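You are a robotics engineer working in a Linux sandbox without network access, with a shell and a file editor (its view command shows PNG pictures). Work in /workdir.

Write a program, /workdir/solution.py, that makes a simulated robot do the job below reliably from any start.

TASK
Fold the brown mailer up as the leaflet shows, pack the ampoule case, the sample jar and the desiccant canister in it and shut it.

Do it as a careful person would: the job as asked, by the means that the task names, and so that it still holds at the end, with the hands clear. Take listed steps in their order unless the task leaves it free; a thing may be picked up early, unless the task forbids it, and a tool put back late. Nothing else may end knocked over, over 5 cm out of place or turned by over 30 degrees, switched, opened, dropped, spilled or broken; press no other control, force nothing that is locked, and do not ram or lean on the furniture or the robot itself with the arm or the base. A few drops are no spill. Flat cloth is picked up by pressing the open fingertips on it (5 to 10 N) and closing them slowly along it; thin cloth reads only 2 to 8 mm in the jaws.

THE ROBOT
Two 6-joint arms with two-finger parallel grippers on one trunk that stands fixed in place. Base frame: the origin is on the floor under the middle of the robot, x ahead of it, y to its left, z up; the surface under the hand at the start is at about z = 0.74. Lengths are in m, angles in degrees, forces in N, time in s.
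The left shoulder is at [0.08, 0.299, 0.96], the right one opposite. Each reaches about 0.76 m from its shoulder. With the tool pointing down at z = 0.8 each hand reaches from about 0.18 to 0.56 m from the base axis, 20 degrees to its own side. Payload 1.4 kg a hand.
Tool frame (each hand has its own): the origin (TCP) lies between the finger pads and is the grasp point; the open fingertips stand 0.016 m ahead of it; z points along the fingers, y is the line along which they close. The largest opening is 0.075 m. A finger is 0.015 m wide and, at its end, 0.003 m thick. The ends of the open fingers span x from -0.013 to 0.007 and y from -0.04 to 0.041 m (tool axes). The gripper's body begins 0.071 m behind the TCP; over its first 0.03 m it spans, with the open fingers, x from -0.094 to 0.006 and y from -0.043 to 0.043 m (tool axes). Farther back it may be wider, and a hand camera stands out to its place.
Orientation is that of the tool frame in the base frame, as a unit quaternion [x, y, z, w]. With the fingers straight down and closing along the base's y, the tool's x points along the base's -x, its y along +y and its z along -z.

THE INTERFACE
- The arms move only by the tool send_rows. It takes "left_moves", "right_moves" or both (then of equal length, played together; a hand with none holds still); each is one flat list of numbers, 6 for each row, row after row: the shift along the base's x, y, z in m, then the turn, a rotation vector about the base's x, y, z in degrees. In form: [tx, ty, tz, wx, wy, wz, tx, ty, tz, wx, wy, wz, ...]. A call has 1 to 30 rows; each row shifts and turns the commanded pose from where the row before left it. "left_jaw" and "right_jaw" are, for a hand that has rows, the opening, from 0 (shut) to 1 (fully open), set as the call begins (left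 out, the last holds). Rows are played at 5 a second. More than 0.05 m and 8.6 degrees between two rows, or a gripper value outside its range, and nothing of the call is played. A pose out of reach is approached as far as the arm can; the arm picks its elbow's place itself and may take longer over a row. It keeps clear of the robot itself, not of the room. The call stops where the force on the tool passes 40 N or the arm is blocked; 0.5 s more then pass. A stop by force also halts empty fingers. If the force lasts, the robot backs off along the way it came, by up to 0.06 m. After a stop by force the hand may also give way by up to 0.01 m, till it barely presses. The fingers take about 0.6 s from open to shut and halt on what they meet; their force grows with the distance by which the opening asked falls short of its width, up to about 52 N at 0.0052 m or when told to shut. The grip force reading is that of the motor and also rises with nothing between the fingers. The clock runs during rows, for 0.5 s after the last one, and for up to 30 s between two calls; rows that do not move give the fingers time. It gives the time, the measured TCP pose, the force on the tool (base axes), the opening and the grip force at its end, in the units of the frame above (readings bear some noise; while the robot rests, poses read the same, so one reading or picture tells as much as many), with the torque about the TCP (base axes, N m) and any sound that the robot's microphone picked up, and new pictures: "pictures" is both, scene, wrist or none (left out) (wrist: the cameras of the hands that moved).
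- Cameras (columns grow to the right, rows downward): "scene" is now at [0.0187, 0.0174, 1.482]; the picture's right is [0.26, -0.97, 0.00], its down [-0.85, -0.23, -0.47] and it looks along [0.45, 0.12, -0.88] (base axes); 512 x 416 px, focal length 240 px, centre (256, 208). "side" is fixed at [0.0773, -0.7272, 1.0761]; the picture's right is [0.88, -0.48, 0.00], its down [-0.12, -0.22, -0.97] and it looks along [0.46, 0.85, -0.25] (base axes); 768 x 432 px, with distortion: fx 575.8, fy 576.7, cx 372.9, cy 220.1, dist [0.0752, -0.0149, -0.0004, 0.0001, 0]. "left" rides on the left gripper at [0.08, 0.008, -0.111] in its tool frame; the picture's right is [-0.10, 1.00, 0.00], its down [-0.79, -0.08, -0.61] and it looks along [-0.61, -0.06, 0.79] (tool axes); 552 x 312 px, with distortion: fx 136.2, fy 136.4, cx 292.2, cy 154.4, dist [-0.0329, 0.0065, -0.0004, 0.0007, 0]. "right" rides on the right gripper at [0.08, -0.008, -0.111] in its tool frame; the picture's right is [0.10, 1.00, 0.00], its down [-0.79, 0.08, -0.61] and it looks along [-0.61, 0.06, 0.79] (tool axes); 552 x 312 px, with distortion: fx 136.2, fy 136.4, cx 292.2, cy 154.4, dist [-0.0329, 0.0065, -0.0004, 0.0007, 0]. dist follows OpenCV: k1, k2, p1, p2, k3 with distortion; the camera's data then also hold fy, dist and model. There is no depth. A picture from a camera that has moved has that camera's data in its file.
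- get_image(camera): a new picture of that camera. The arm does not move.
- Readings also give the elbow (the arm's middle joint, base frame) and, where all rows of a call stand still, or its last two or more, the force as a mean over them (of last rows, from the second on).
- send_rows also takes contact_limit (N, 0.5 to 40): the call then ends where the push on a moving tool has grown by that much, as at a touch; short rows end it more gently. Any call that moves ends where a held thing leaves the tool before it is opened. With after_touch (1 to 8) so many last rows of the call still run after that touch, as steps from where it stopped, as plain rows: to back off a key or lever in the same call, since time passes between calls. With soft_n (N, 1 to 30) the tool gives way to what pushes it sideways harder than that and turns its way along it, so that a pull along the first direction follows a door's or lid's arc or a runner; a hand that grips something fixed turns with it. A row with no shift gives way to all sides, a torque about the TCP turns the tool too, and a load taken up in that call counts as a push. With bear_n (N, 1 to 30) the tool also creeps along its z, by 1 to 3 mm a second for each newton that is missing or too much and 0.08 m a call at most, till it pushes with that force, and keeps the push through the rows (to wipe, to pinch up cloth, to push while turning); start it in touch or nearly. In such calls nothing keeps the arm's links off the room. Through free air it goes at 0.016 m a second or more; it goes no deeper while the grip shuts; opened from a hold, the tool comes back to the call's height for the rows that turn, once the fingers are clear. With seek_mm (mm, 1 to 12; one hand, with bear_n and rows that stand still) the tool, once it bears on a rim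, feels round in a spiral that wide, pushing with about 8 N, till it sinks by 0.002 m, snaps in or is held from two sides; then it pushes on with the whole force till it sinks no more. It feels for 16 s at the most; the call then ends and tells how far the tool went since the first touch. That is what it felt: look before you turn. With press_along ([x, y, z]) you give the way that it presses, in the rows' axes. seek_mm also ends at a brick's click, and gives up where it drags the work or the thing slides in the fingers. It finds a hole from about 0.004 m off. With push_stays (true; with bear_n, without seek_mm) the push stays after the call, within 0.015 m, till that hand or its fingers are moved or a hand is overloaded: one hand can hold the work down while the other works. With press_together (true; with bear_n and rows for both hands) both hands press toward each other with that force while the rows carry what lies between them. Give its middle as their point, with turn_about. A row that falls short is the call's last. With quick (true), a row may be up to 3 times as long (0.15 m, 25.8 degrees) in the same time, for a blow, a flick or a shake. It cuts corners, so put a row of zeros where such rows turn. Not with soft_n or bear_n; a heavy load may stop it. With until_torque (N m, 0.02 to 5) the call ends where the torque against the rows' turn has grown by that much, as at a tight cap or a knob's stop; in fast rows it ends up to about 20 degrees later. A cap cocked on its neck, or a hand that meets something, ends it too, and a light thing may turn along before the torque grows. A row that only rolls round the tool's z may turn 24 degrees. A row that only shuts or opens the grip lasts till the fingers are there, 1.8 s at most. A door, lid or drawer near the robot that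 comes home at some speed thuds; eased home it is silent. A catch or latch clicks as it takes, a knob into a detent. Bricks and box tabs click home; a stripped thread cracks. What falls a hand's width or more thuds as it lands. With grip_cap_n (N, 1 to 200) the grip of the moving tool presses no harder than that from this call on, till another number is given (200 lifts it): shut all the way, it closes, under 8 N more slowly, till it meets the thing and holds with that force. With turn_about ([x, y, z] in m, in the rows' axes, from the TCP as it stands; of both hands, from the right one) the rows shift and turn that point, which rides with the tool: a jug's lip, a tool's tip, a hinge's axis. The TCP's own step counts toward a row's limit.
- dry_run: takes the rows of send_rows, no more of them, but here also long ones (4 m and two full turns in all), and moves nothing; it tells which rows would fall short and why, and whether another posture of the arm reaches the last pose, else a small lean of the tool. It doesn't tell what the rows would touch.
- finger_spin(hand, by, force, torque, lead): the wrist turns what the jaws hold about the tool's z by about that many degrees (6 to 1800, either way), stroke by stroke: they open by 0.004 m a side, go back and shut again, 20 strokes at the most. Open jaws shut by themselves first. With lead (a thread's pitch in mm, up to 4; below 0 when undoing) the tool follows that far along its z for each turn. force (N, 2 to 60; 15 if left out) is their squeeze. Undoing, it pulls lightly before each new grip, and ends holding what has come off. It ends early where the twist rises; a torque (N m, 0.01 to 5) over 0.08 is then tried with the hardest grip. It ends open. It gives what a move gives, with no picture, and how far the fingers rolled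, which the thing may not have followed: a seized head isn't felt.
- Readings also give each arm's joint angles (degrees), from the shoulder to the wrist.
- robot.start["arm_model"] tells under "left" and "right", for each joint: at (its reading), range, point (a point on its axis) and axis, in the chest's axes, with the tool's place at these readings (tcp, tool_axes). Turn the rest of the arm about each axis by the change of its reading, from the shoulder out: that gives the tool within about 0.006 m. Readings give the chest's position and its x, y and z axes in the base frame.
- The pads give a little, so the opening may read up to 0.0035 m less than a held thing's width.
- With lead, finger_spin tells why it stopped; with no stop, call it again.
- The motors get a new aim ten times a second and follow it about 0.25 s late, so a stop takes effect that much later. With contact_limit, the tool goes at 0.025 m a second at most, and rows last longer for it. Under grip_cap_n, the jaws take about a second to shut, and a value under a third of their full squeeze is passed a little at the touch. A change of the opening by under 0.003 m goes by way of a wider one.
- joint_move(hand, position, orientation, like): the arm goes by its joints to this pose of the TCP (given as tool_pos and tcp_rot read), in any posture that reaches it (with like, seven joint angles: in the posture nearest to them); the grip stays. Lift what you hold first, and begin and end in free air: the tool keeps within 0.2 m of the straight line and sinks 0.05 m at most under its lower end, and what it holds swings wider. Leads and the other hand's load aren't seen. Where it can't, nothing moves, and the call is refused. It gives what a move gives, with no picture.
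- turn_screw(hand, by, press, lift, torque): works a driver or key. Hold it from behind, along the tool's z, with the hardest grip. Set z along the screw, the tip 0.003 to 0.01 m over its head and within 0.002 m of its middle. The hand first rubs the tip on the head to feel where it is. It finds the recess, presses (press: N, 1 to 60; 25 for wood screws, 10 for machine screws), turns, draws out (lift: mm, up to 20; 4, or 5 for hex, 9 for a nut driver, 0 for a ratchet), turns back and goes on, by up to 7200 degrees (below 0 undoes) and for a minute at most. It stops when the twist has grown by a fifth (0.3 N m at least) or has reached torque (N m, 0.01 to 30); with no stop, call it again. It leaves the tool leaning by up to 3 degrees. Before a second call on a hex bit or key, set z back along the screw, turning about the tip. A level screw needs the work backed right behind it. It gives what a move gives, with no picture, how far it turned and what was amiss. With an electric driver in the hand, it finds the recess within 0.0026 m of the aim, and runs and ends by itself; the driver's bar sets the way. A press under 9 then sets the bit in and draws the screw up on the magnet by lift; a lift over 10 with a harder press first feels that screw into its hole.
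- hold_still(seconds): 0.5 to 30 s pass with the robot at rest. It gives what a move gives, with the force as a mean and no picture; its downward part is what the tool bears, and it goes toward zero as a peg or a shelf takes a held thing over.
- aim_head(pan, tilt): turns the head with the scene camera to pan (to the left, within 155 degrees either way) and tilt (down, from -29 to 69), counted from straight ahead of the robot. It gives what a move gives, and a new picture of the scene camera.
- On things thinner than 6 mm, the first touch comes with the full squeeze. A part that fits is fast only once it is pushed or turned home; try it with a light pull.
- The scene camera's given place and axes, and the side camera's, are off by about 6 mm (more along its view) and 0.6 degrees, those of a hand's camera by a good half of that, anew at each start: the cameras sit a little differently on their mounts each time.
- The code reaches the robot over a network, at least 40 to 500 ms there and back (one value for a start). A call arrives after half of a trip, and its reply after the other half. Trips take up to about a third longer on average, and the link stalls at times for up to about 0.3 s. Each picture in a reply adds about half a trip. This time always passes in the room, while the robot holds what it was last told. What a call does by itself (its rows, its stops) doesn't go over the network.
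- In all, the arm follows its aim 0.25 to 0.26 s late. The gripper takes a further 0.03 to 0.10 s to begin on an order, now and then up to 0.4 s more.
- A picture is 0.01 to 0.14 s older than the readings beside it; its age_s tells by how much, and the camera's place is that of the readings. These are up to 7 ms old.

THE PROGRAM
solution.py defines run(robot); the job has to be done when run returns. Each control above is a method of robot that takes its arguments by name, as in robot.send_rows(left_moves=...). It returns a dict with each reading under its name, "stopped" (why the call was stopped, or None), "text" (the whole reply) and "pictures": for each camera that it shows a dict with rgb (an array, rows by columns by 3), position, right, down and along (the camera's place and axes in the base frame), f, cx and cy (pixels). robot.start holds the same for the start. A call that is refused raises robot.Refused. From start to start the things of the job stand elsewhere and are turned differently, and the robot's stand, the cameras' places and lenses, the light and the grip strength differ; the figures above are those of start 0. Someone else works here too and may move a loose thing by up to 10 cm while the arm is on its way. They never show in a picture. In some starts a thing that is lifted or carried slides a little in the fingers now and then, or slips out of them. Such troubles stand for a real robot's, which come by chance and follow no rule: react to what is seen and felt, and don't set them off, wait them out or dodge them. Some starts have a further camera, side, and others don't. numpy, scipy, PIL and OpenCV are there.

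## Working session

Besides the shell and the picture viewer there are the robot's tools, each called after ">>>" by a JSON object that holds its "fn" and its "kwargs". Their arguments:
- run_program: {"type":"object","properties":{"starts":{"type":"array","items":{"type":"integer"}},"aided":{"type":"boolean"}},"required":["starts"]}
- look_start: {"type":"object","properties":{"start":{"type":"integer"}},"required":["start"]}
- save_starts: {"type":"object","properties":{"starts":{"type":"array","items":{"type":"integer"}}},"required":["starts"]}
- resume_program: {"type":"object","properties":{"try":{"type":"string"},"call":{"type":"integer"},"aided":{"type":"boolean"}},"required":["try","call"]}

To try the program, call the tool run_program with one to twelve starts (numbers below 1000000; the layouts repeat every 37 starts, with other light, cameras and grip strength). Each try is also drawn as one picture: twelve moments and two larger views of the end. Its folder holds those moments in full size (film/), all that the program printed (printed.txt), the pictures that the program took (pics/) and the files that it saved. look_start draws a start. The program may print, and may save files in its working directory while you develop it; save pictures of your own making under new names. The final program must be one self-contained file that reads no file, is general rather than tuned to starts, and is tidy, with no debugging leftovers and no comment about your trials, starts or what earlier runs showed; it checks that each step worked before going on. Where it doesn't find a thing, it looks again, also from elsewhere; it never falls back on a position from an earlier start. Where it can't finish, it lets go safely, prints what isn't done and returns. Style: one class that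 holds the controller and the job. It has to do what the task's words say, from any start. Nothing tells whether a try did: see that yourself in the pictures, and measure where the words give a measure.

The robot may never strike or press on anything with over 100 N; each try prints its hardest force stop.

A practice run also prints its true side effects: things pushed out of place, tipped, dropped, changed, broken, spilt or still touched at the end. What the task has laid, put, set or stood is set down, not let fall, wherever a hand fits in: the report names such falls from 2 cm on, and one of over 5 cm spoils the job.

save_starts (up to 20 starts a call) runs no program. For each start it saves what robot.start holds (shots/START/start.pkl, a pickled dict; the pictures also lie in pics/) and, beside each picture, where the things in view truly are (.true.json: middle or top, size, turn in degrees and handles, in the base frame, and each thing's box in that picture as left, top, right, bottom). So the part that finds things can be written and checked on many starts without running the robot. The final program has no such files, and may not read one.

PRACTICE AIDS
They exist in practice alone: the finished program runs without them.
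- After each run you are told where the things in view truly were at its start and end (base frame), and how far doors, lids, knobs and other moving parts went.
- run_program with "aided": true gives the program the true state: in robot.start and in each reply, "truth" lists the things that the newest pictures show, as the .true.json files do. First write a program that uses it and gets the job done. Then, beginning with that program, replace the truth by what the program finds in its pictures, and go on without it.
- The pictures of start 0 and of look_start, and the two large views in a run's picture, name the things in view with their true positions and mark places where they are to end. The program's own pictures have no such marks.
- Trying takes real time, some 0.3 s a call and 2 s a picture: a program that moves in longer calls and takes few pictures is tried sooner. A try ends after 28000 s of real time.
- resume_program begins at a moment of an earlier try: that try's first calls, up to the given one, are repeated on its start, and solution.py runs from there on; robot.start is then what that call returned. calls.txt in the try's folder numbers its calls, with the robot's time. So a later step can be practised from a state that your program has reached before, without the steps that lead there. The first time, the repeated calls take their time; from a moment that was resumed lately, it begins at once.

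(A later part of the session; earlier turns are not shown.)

```bash
cd /workdir && cat p4.py p5.py
```

```text
    # ------------------------------------------------------------ moving

    def restart(self, hand):
        """Take the hand's present place as the one it was sent to."""
        self.sent[hand] = self.read(hand)
        self.angles[hand], self.slack[hand] = inverse(hand, self.sent[hand])[0], np.zeros(6)
        self.aim[hand] = (self.tip(hand), FREE)

    def at(self, point, matrix, force=FREE):
        """A waypoint given in the mailer's frame: fingertips there, pushing with that force."""
        box = self.box()
        return box @ pose(point, matrix), box[:3, :3] @ force

    def command(self, hand, tip, force):
        """The pose to send so that the soft, sticky joints bring the fingertips there and push with that force."""
        angles = self.motor_angles(hand, tip)[0]
        levers = self.levers(hand, angles)
        give = (1 + FLEX) * levers @ force / STIFFNESS
        angles = angles + give / max(norm(np.radians(give) @ levers) / MOST_GIVE, 1)
        self.slack[hand] = np.clip(self.slack[hand] + 3 * (angles - self.angles[hand]), -FRICTION, FRICTION)
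        self.angles[hand] = angles
        return forward(hand, np.clip(angles + self.slack[hand], LOWEST + 1, HIGHEST - 1))[0]

    def route(self, hand, waypoints, step):
        """The waypoints with enough others between them for one row each."""
        path, (a, pull) = [], self.aim[hand]
        for b, push in waypoints:
            shares = norm(b[:3, 3] - a[:3, 3]) / step, norm(rotvec(b @ inv(a))) / 6.5, norm(push - pull) / 5
            count = int(max(shares) + 0.99)
            path += [(blend(a, b, t), pull + t * (push - pull)) for t in np.linspace(0, 1, max(count, 1) + 1)[1:]]
            a, pull = b, push
        return path

    def plan_rows(self, routes, rest, braced):
        """The rows for these routes, each with the number of its waypoint; a braced hand pushes against the other."""
        rows, last = [], dict(self.sent)
        for i in range(max(map(len, routes.values())) + rest):
            goals = {}
            for hand, route in routes.items():
                self.aim[hand] = route[min(i, len(route) - 1)]
                goals[hand] = self.command(hand, *self.aim[hand])
                if braced:
                    tip, press = self.aim[OTHER[hand]]
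                    goals[OTHER[hand]] = self.command(OTHER[hand], tip, press - self.aim[hand][1] * (0.5, 0.5, 0))
            steps = {h: np.r_[(goal - last[h])[:3, 3] / 1000, rotvec(goal @ inv(last[h]))] for h, goal in goals.items()}
            parts = 1 + int(max(max(norm(s[:3]) / 0.049, norm(s[3:]) / 8.5) for s in steps.values()))
            rows += parts * [(i, {h: s / parts for h, s in steps.items()})]
            last.update(goals)
        return rows

    def send(self, rows, jaws, **options):
        """Play some rows; gives why they were cut short, or None."""
        self.jaw.update(jaws)
        options.update({h + '_moves': [float(v) for row in rows for v in row[h]] for h in rows[0]})
        options.update({h + '_jaw': float(np.clip(gap / 75, 0, 1)) for h, gap in jaws.items()})
        self.now = self.robot.send_rows(**options)
        self.clicks += (self.now.get('heard') or '').count('click')
        if self.now['stopped']:
            self.adrift.update(HANDS)
            for hand in HANDS:
                self.restart(hand)
        return self.now['stopped'] or self.keep_track(rows)

    def keep_track(self, rows):
        """Add up the rows that were played; one that is out of reach is played in part, and ends the call."""
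        found = re.findall(SHORTFALL, self.now['text'])
        count = min((int(row) for _, row, _, _ in found), default=len(rows))
        lacks = {hand: 400 * float(shift) + float(turn) for hand, _, shift, turn in found}
        for hand in rows[0]:
            steps = np.array([row[hand] for row in rows[:count]])
            if lacks.get(hand):
                steps[-1] *= 1 - lacks[hand] / max(400 * norm(steps[-1, :3]) + norm(steps[-1, 3:]), lacks[hand])
            for step in steps:
                sent = self.sent[hand]
                self.sent[hand] = pose(sent[:3, 3] + 1000 * step[:3], rot(step[3:]) @ sent[:3, :3])
        if count < len(rows) or max(lacks.values(), default=0) > 6:
            return f'row {count} is out of reach'

    def holding_down(self, busy):
        """The waypoint at which a hand that is not busy goes on pushing."""
        return {hand: [aim] for hand, aim in self.aim.items() if hand not in busy and aim[1].any()}

    def move(self, paths, step=35, jaws=(), rest=0, braced=False, pictures='none', again=2, **options):
        """Take one or both hands through their waypoints; a stop that leaves the work undisturbed is got over."""
        routes = {hand: self.route(hand, waypoints, step) for hand, waypoints in paths.items()}
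        rows = self.plan_rows(routes, rest, braced)
        holding = self.holding_down(paths)
        for first in range(0, len(rows), 30):
            reason = self.send([row for _, row in rows[first:first + 30]], dict(jaws),
                               pictures=pictures if first + 30 >= len(rows) else 'none', **options)
            if not reason:
                continue
            row = re.search(r'row (\d+)', reason)
            done = rows[min(first + int(row[1]) - 1, len(rows) - 1)][0] if row else 0
            remainder = {h: route[min(done, len(route) - 1):] for h, route in routes.items()}
            if 'out of reach' in reason:
                self.aim.update({h: (self.tip(h), aims[0][1]) for h, aims in remainder.items()})
                remainder = {h: aims[1:] or aims for h, aims in remainder.items()}
            behind = max(norm((aims[0][0] - self.tip(h))[:3, 3]) for h, aims in {**remainder, **holding}.items())
            blocked = 'blocked' in reason and not any(f'({h} hand' in reason for h in holding)
            if blocked or behind > 15 + step or not (again and row):
                raise RuntimeError(reason)
            if holding:
                self.move(holding, again=0)
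            return self.move(remainder, step, jaws, rest, braced, pictures, again - 1, **options)

    def go(self, hand, waypoints, step=35, jaw=None, **options):
        """Take one hand through waypoints that are given in the mailer's frame."""
        self.move({hand: [self.at(*w) for w in waypoints]}, step, {} if jaw is None else {hand: jaw}, **options)

    def both(self, waypoints, step=20, jaw=None, **options):
        """Take both hands through waypoints; these come from a function of the hand."""
        self.move({h: [self.at(*w) for w in waypoints(h)] for h in HANDS}, step,
                  {} if jaw is None else dict.fromkeys(HANDS, jaw), **options)

    def follow(self, hand, waypoints, offset=FREE, gain=0.6, **options):
        """Push from waypoint to waypoint, each shifted by a share of what the tips lacked; gives the last shift."""
        for point, matrix, force in waypoints:
            self.go(hand, [(point + offset, matrix, force)], 8, braced=True, **options)
            lack = point - self.where(hand)
            if norm(lack) > 22:
                raise RuntimeError(f'the {hand} hand has strayed from its way')
            offset = np.clip(offset + gain * lack, -15, 15)
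        return offset

    def grip(self, hands, gap, rows=3, again=3, **options):
        """Work the jaws with the arms at rest; after a stop, a hand that held down does so again."""
        holding = self.holding_down(hands)
        reason = self.send([dict.fromkeys(hands, np.zeros(6))] * rows, dict.fromkeys(hands, gap), **options)
        if reason and not again:
            raise RuntimeError(reason)
        if reason:
            if holding:
                self.move(holding, again=0)
            self.grip(hands, gap, rows, again - 1, **options)

    def wait(self, seconds):
        self.now = self.robot.hold_still(seconds=seconds)

    def reaches(self, hand, tip, spare=12):
        """Whether the arm can take that pose and keep clear of its own plate."""
        angles, reach = self.motor_angles(hand, tip)
        if reach < spare or (angles < LOWEST + 5).any() or (angles > HIGHEST - 5).any():
            return False
        spheres = arm_spheres(hand, angles, 40)[:-6]
        return (norm((abs(spheres[:, :3] - PLATE_MIDDLE) - PLATE_HALF).clip(0), axis=1) - spheres[:, 3]).min() > 12

    def crossing(self, hand, start, end):
        """Poses from one to another, the wrist turning as its joints can."""
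        a, b = self.motor_angles(hand, start)[0], self.motor_angles(hand, end)[0]
        count = int(max(abs(b - a).max() / 25, norm((end - start)[:3, 3]) / 40)) + 2
        return [start] + [pose(blend(start, end, t)[:3, 3], self.tool(hand, a + t * (b - a), self.x)[:3, :3])
                          for t in np.linspace(0, 1, count)[1:-1]] + [end]

    def flight(self, hand, tip, lowest):
        """Waypoints up, over and down, as high as it takes to keep clear of the card."""
        here, card = self.aim[hand][0], self.card()
        for height in TABLE + np.arange(lowest, 240, 25):
            path = self.crossing(hand, *(shifted(f, (0, 0, max(height - f[2, 3], 0))) for f in (here, tip)))
            room = [apart(self.spheres(hand, frame, self.jaw[hand]), card) if len(card) else np.inf for frame in path]
            if min(room) >= min(15, room[0] - 3, room[-1] - 3):
                break
        rises, sinks = int(height > here[2, 3] + 1), int(height > tip[2, 3] + 1)
        return [(frame, FREE) for frame in path[:1] * 2 * rises + path[1:-1] + path[-1:] * 2 * sinks + [tip]]

    def fly(self, tips, height, jaw=None, **options):
        """Take hands to poses in the base frame, crossing at that height at least."""
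        self.move({h: self.flight(h, tip, height) for h, tip in tips.items()}, 42,
                  {} if jaw is None else dict.fromkeys(tips, jaw), **options)

    def hop(self, hand, point, matrix, height, jaw=None, **options):
        self.fly({hand: self.at(point, matrix)[0]}, height, jaw, **options)

    def press(self, hand, spot, matrix, force, along=0, heights=(25, 7, 0)):
        """Come down on a spot with shut fingers, and keep pushing: down, and along the mailer."""
        point = np.add(spot, (0, 0, 3 * abs(matrix[2, 1]) + 7 * abs(matrix[2, 0])))
        self.go(hand, [(point + (0, 0, z), matrix) for z in heights] + [(point, matrix, (along, 0, -force))], 25, jaw=0)
        if norm(self.where(hand) - point) > 25:
            raise RuntimeError(f'the {hand} hand slipped off what it should press')

    def release(self, hands, distance=30):
        """Stop pushing, and draw back: upright hands straight up, leaning ones along their fingers."""
        paths = {}
        for hand in hands:
            tip = self.aim[hand][0]
            back = np.array([0, 0, 1]) if tip[2, 2] < -0.8 else -tip[:3, 2]
            paths[hand] = [(tip, FREE), (shifted(tip, distance * back), FREE)]
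        self.move(paths)

    def let_go(self):
        """After a setback: take the load off, open what grips and draw back; the hand that holds down goes last."""
        for hand in sorted(HANDS, key=lambda h: -self.aim[h][1][2]):
            self.move({hand: [(self.tip(hand), FREE)]})
            gripping = self.gap(hand) > self.jaw[hand] + 1 or 1 < self.gap(hand) < 15
            self.grip([hand], self.gap(hand) + 16 * gripping, grip_cap_n=200)
            if self.tip(hand)[2, 3] < TABLE + 190:
                self.release([hand], 45)

    def settle(self, hands):
        """In free air, make sure of the commands of hands that were stopped or fell short."""
        for hand in self.adrift.intersection(hands):
            self.restart(hand)
            self.now = self.robot.joint_move(hand=hand, position=self.now[hand + '_tool_pos'],
                                             orientation=self.now[hand + '_tcp_rot'],
                                             like=self.now[hand + '_joint angles'])
            self.adrift.remove(hand)

    def park(self, hands, **options):
        """Take hands out of the way, and out of the head camera's view."""
        self.fly({h: pose((330, 292 * SIDE[h], TABLE + 320), attitude(0, 28)) for h in hands}, 190, **options)
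        self.settle(hands)

    def stand_by(self, hands=HANDS, height=130):
        """Take hands beside the mailer, where their cameras see it."""
        box = self.box()
        x, y = np.clip(box[:2, 3], (350, -40), (450, 130))
        self.fly({h: pose((x, y + SIDE[h] * (170 + 120 * max(SIDE[h] * box[1, 1], 0)), TABLE + height),
                          attitude(-60 * SIDE[h], 10)) for h in hands}, 110, pictures='both')
        self.settle(hands)

    @staticmethod
    def attempt(what, *steps):
        """Whether these steps go through without a setback."""
        try:
            for step in steps:
                step()
        except RuntimeError as setback:
            print(f'Setback with {what}: {setback}')
            return False
        return True

    def until(self, what, done, step, check, tries=3, enough=None):
        """Repeat a step until a check shows that it has worked; after the last try, less may be enough."""
        for _ in range(tries):
            if done():
                return
            remedies = self.let_go, lambda: self.park(['left']), lambda: self.park(['right'])
            if not any(self.attempt(what, first, check) for first in (step, *remedies)):
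                raise RuntimeError(f'lost track of {what}')
        if not (enough or done)():
            raise RuntimeError(f'could not manage {what}')

    # ------------------------------------------------------------ feeling and bending panels

    def frame(self, name, changes=()):
        """A panel's frame in the mailer's, with some creases at other angles than now."""
        changes = dict(changes)
        return panel_frames(np.eye(4), [changes.get(n, self.crease(n)) for n in INDEX])[NAMES.index(name)]

    @staticmethod
    def standoff(name, spot, matrix):
        """How far behind a spot of a panel the tips of shut fingers are when the fingers touch it."""
        outline = SHUT @ matrix.T
        over = panel_at(outline + (*spot[:2], 0)) == NAMES.index(name)
        over[:4] = True
        return outline[over, 2].max()

    def behind(self, name, angle, spot, matrix, push=0, crease=None):
        """A waypoint with the shut fingers at a spot of a panel's outside, its crease or another at that angle."""
        frame = self.frame(name, {crease or name: angle})
        return apply(frame, (*spot, -self.standoff(name, spot, frame[:3, :3].T @ matrix))), matrix, push * frame[:3, 2]

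    def felt(self, hand, name, angle):
        """The angle, near the given one, at which a panel lies against the fingers."""
        for _ in range(4):
            tip = inv(self.box() @ self.frame(name, {name: angle})) @ self.tip(hand)
            angle += atand(tip[2, 3] + self.standoff(name, tip[:2, 3], tip[:3, :3]), radius_of(name, tip[:2, 3]))
< truncated lines 268-345 >
... = self.box() @ pose(MIDDLE), on_table(goal) @ pose(MIDDLE)
        shift = (end - start)[:3, 3]
        between = shifted(start, shift)
        frames = [blend(start, between, t) for t in np.linspace(0, 1, int(norm(shift) / 40) + 2)]
        frames += [blend(between, end, t) for t in np.linspace(0, 1, int(norm(rotvec(end @ inv(start))) / 12) + 2)[1:]]
        return [frame @ pose(-MIDDLE) for frame in frames]

    def choose_places(self):
        """Choose where the mailer is to lie across for its walls, and where straight for all the rest."""
        outline = CORNERS[:, :3]

        def across(place):
            frames, turn = [on_table(place)], wrap(self.x[BOX][2] - place[2])
            turning = [frames[0] @ about(MIDDLE, (0, 0, angle)) for angle in np.linspace(0, turn, 9)]
            tips = [(hand, frames[0] @ pose(*on_line(v, z, lean)))
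                    for hand, v, z, lean in (('left', -130, 40, -52), ('right', 290, 15, 55))]
            arms = np.vstack([self.spheres(*tip)[:-12] for tip in tips])
            hard = sum(not self.reaches(hand, shifted(tip, (0, 0, z))) for hand, tip in tips for z in (0, 50))
            return (3 * self.lack(self.room, turning, outline, 8) + 2 * max(30 - self.elbow_room(arms), 0)
                    + 3 * self.lack(self.footing, frames, patch(-60, 60, -125, 290), 25)
                    + abs(place - (405, 95, 180)) @ (0.3, 0.1, 2) + 1.5 * max(388 - place[0], 0) + 300 * hard)

        def straight(place):
            frames = [on_table(place)]
            return (3 * self.lack(self.room, frames, patch(-220, 220, -60, 170), 10)
                    + self.lack(self.room, frames, patch(-340, 340, -60, 130), 0)
                    + 3 * self.lack(self.footing, frames, patch(-150, 150, -70, 60), 20)
                    + abs(place - (422, 55, -90)) @ (0.5, 0.2, 0))

        places = list(itertools.product(range(360, 446, 12), range(-40, 181, 20), range(156, 189, 8)))
        self.across = min(np.array(places), key=across)
        places = [(x, y, -90) for x in range(410, 451, 6) for y in range(-35, 111, 15) if x + y / 2 > 420]
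        self.straight = min(np.array(places), key=straight)
        turning = [blend(on_table(self.across), on_table(self.straight), t) for t in np.linspace(0, 1, 9)]
        self.keep_free((self.sliding(self.across), outline), (turning, patch(-218, 218, -55, 55)),
                       (turning[:1], patch(-65, 60, -210, 390)), (turning[-1:], patch(-245, 245, -110, 110)),
                       (turning[-1:], patch(-170, 170, -200, 180)))

    def keep_free(self, *areas):
        """Chart how far each spot is from the areas that the work needs; each is some frames and points in them."""
        used, corner = np.zeros(self.room.shape, np.uint8), np.subtract(*BENCH[:2])
        for frames, points in areas:
            for frame in frames:
                spots = (apply(frame, points)[:, :2] - corner) / BENCH[2]
                cv2.fillConvexPoly(used, cv2.convexHull(np.round(spots[:, ::-1]).astype(np.int32)), 1)
        self.spare = signed_distance(used)

    def lay_out(self):
        self.until('laying out the blank', lambda: self.is_at(self.across, 16, 5), self.slide, self.look, 10)

    def slide(self):
        """Press on the flat blank with both hands and take it toward its place, as far as they can follow it."""
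        def pressing(hand, point):
            pitch = 28 * ramp(stretch(hand, point), 420, 620) - 22 * ramp(-point[0], -320, -260)
            tip = pose(point + (0, 0, CARD + 7 * abs(sind(pitch))), attitude(bearing(hand, point), pitch))
            poses = [shifted(tip, (0, 0, z)) for z in (0, 45, 110)]
            on_bench = self.charted(self.footing, [point])[0] > 30
            if on_bench and self.reaches(hand, tip, 25) and self.reaches(hand, poses[1]):
                return tip, np.vstack([self.spheres(hand, frame) for frame in poses])

        def abreast(left, right):
            between = (left[0] - right[0])[:3, 3]
            return between[1] if norm(between) > 150 and apart(left[1], right[1]) > 35 else 0

        frames = self.sliding(self.across)
        ways = {h: [[pressing(h, apply(frame, (*spot, 0))) for frame in frames] for spot in SPOTS] for h in HANDS}
        options = []
        for left, right in itertools.product(*ways.values()):
            widths = [abreast(a, b) if a and b else 0 for a, b in zip(left, right)]
            count = np.argmax(np.r_[widths, 0] < 90)
            if count > 1:
                upright = min(-tip[2, 2] for tip, _ in left[:count] + right[:count])
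                options.append((count + upright + min(*widths[:count], 220) / 100, count, dict(left=left, right=right)))
        if not options:
            raise RuntimeError('the blank is out of reach')
        _, count, ways = max(options, key=lambda option: option[0])
        self.drag({h: [tip for tip, _ in ways[h][:count]] for h in HANDS})

    def drag(self, tips):
        """Press with both hands and take them along together, pulling as hard as the bench's friction needs."""
        down = np.array((0, 0, -5.0))

        def pulling(a, b):
            shift = (b - a)[:3, 3] * (1, 1, 0)
            return [(blend(a, b, t), down + 3 * shift / (norm(shift) + 1)) for t in (1 / 3, 2 / 3, 1)]

        def lag(hand):
            return (self.aim[hand][0] - self.tip(hand))[:3, 3] * (1, 1, 0)

        def between_tips():
            left, right = (self.tip(h)[:2, 3] for h in HANDS)
            return on_table((*(left + right) / 2, atand(*(left - right)[::-1])))

        self.fly({h: shifted(tips[h][0], (0, 0, 45)) for h in HANDS}, 70, jaw=0)
        self.move({h: [(shifted(tips[h][0], (0, 0, 8)), FREE), (tips[h][0], FREE), (tips[h][0], down)]
                   for h in HANDS}, 15)
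        held = inv(between_tips()) @ self.box()
        paths = {h: sum(map(pulling, tips[h], tips[h][1:]), []) for h in HANDS}
        for first in range(0, len(paths['left']), 15):
            self.move({h: paths[h][first:first + 15] for h in HANDS}, rest=1, again=0)
            if max(norm(lag(h)) for h in HANDS) > 30:
                break
        for _ in range(3):
            if 6 < max(norm(lag(h)) for h in HANDS) < 30:
                self.move({h: [(self.aim[h][0], self.aim[h][1] + 0.13 * lag(h))] for h in HANDS}, rest=1, again=0)
        self.assume_at(between_tips() @ held)
        self.move({h: [(self.tip(h), down), (self.tip(h), FREE), (shifted(self.tip(h), (0, 0, 45)), FREE)]
                   for h in HANDS})

    # ------------------------------------------------------------ handling the things

    def grasp(self, name, place, hand, pitch, any_way=False):
        """The cost and the pose of the best way for a hand to hold a thing that stands at a place."""
        length, width = THINGS[name][:2]
        ahead, best = bearing(hand, place), (np.inf, None)
        others = [(*p[:2], TABLE + 8, THINGS[n][0] / 2) for n, p in self.things.items() if n != name]
        others = np.vstack([self.card(), *others])
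        lengthwise = length > width and not any_way
        for heading in place[2] + np.array((0, 180)) if lengthwise else ahead + np.arange(-90, 91, 30):
            tip = on_table((*place[:2], heading)) @ holding(pitch)
            if self.reaches(hand, tip, 20) and self.reaches(hand, hovering(tip), 20):
                low, high = (self.spheres(hand, frame, width + 28)[:-12] for frame in (tip, hovering(tip)))
                room = min(apart(low, others) + 15, self.elbow_room(low), self.elbow_room(high) + 10)
                missed = sum(norm((tip - old)[:3, 3]) < 15 and norm(rotvec(tip @ inv(old))) < 10 for old in self.tried)
                cost = abs(wrap(heading - ahead)) / 15 + abs(pitch - PITCH) + stretch(hand, place) / 50
                best = min(best, (cost + 3 * max(25 - room, 0) + 30 * missed, tip), key=lambda option: option[0])
        return best

    def grasps(self, name, place, pitches):
        """The ways to take a thing, the best first: cost, pose, hand and pitch."""
        ways = [(*self.grasp(name, place, hand, pitch), hand, pitch) for hand in HANDS for pitch in pitches]
        return sorted((option for option in ways if np.isfinite(option[0])), key=lambda option: option[0])

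    def packing_cost(self, name, place):
        return min(self.grasp(name, place, hand, PITCH)[0] for hand in HANDS)

    def take(self, name, hand, tip):
        """Look at a thing from close by, and grip it about as the pose says."""
        place, (length, width, _, _) = self.things[name], THINGS[name]
        self.tried.append(tip)
        self.park(sorted(self.adrift | {OTHER[hand]}))
        self.fly({hand: hovering(tip)}, 110, width + 28, pictures='wrist')
        seen = any(self.find(name, [self.shoot(camera)], place) > LIKELY for camera in (hand, 'scene'))
        turn = wrap(2 * (self.things[name][2] - place[2])) / 2 if length > width else 0
        tip = on_table((*self.things[name][:2], turn)) @ inv(on_table((*place[:2], 0))) @ tip
        if not (seen and self.reaches(hand, tip, 6)) or norm(self.things[name][:2] - place[:2]) > 25:
            raise RuntimeError(f'the {name} is not where it was')
        place = self.things[name]
        self.move({hand: [(shifted(tip, (0, 0, 38)), FREE)]}, 15, rest=1, pictures='wrist')
        self.find(name, [self.shoot(hand)], place, SURE)
        if norm(self.things[name][:2] - place[:2]) > 12:
            raise RuntimeError(f'the {name} has moved')
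        self.move({hand: [(tip, FREE)]}, 15)
        self.grip([hand], 0, 7, grip_cap_n=25)
        self.check_hold(name, hand)
        self.tried.clear()

    def check_hold(self, name, hand):
        if not -6 < self.gap(hand) - THINGS[name][1] < 4:
            raise RuntimeError(f'the {name} is not in the fingers')

    def set_down(self, name, hand, tip, height):
        """Carry the held thing at that height, stand it down where the pose says, and leave it."""
        self.fly({hand: shifted(tip, (0, 0, 25))}, height, again=0)
        self.check_hold(name, hand)
        self.move({hand: [(tip, FREE), (tip, np.array((0, 0, -3.0)))]}, 8, rest=2, again=0)
        self.things[name] = self.put[name] = standing(tip)
        self.move({hand: [(tip, FREE)]})
        self.grip([hand], THINGS[name][1] + 16, grip_cap_n=200)
        self.move({hand: [(shifted(tip, (0, 0, height)), FREE), (shifted(hovering(tip), (0, 0, height - 40)), FREE)]},
                  25, pictures='both')

    def is_aside(self, name):
        """Whether a thing is out of the way of the work and in easy reach, or as nearly so as it could be put."""
        place = self.things[name]
        clear = self.charted(self.spare, [place])[0] > THINGS[name][0] / 2 + 6
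        return (clear and min(stretch(h, place) for h in HANDS) < 610
                or name in self.put and norm(place[:2] - self.put[name][:2]) < 15)

    def set_aside(self, name):
        """Move a thing to the nearest free spot, if possible one from which it can be packed."""
        place, half = self.things[name], THINGS[name][0] / 2
        spots = cells(*BENCH[:2], 16).reshape(-1, 2)
        others = np.array([p[:2] for n, p in self.things.items() if n != name])
        lacks = ((self.charted(self.spare, spots), half + 18, 1.5), (self.charted(self.room, spots), 60, 1),
                 (self.charted(self.room, spots), 100, 0.3), (self.charted(self.footing, spots), half + 25, 2),
                 (cdist(spots, others).min(1), half + 60, 1), (spots[:, 0], 305, 0.5))
        crowding = sum(weight * (wanted - values).clip(0) for values, wanted, weight in lacks)
        for _, tip, hand, pitch in self.grasps(name, place, PITCHES):
            far = stretch(hand, spots)
            cost = crowding + 0.2 * (far - 490).clip(0) + 2 * (far - 590).clip(0) + norm(spots - place[:2], axis=1) / 30
            options = [(cost[i], *self.grasp(name, spots[i], hand, pitch, True)) for i in np.argsort(cost)[:25]]
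            options = [(a + b + min(self.packing_cost(name, standing(goal)), 200) / 4, goal)
                       for a, b, goal in options if goal is not None]
            if options:
                self.take(name, hand, tip)
                return self.set_down(name, hand, min(options, key=lambda option: option[0])[1], 40)
        raise RuntimeError(f'the {name} cannot be reached')

    def clear_bench(self):
        for name in THINGS:
            self.until(f'setting the {name} aside', lambda: self.is_aside(name), lambda: self.set_aside(name),
                       lambda: self.locate(name), 5)
        self.look()

    def in_mailer(self, name):
        """Where a thing is in the mailer's frame."""
        return apply(inv(self.box()), (*self.things[name][:2], 0))[:2]

    def is_inside(self, name):
        return (abs(self.in_mailer(name)) < (78, 46)).all()

    def stow(self, name):
        """Carry a thing low to the mailer's side, lift it over, and stand it in its place."""
        ways, (u, v) = self.grasps(name, self.things[name], PITCHES), THINGS[name][3]
        straight_in = [option for option in ways if option[3] == PITCH and option[0] < ways[0][0] + 40]
        if not straight_in:
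            return self.set_aside(name)
        _, tip, hand, _ = straight_in[0]
        self.take(name, hand, tip)
        beside, inside = (self.box() @ pose(point, rot((0, 0, 90))) @ holding(PITCH)
                          for point in ((-175 * SIDE[hand], v, 35), (u, v, CARD)))
        self.fly({hand: beside}, 40, again=0)
        self.set_down(name, hand, inside, 85)

    def pack(self):
        self.keep_free(([self.box()], patch(-170, 170, -200, 180)))
        for name in THINGS:
            self.until(f'packing the {name}', lambda: self.is_inside(name), lambda: self.stow(name),
                       lambda: self.locate(name), 7)
        self.look()

    def draw_along(self, name, goal):
        """Draw a packed thing by its top along the mailer."""
        (u, v), top, matrix = self.in_mailer(name), CARD + THINGS[name][2] + 2, attitude(90, 15)
        hand, v = 'left' if u < 0 else 'right', np.clip(v, -30, 24)
        self.hop(hand, (u, v, 80), matrix, 100, jaw=0)
        self.press(hand, (u, v, top), matrix, 5)
        self.press(hand, (goal, v, top), matrix, 5, 2 * np.sign(goal - u), ())
        self.release([hand], 70)

    def clear_sides(self):
        """See that no packed thing has slid to a side, where a wing would come down on it."""
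        def look_for(name):
            self.find(name, [self.shoot(camera) for camera in CAMERAS], self.things[name])
            if not self.is_inside(name):
                self.things[name] = packed[name]

        packed = dict(self.things)
        for name in THINGS:
            look_for(name)
            self.until(f'the place of the {name}', lambda: abs(self.in_mailer(name)[0]) < 55,
                       lambda: self.draw_along(name, 40 * np.sign(self.in_mailer(name)[0])),
                       lambda: (self.look(), look_for(name)), enough=lambda: self.is_inside(name))
```

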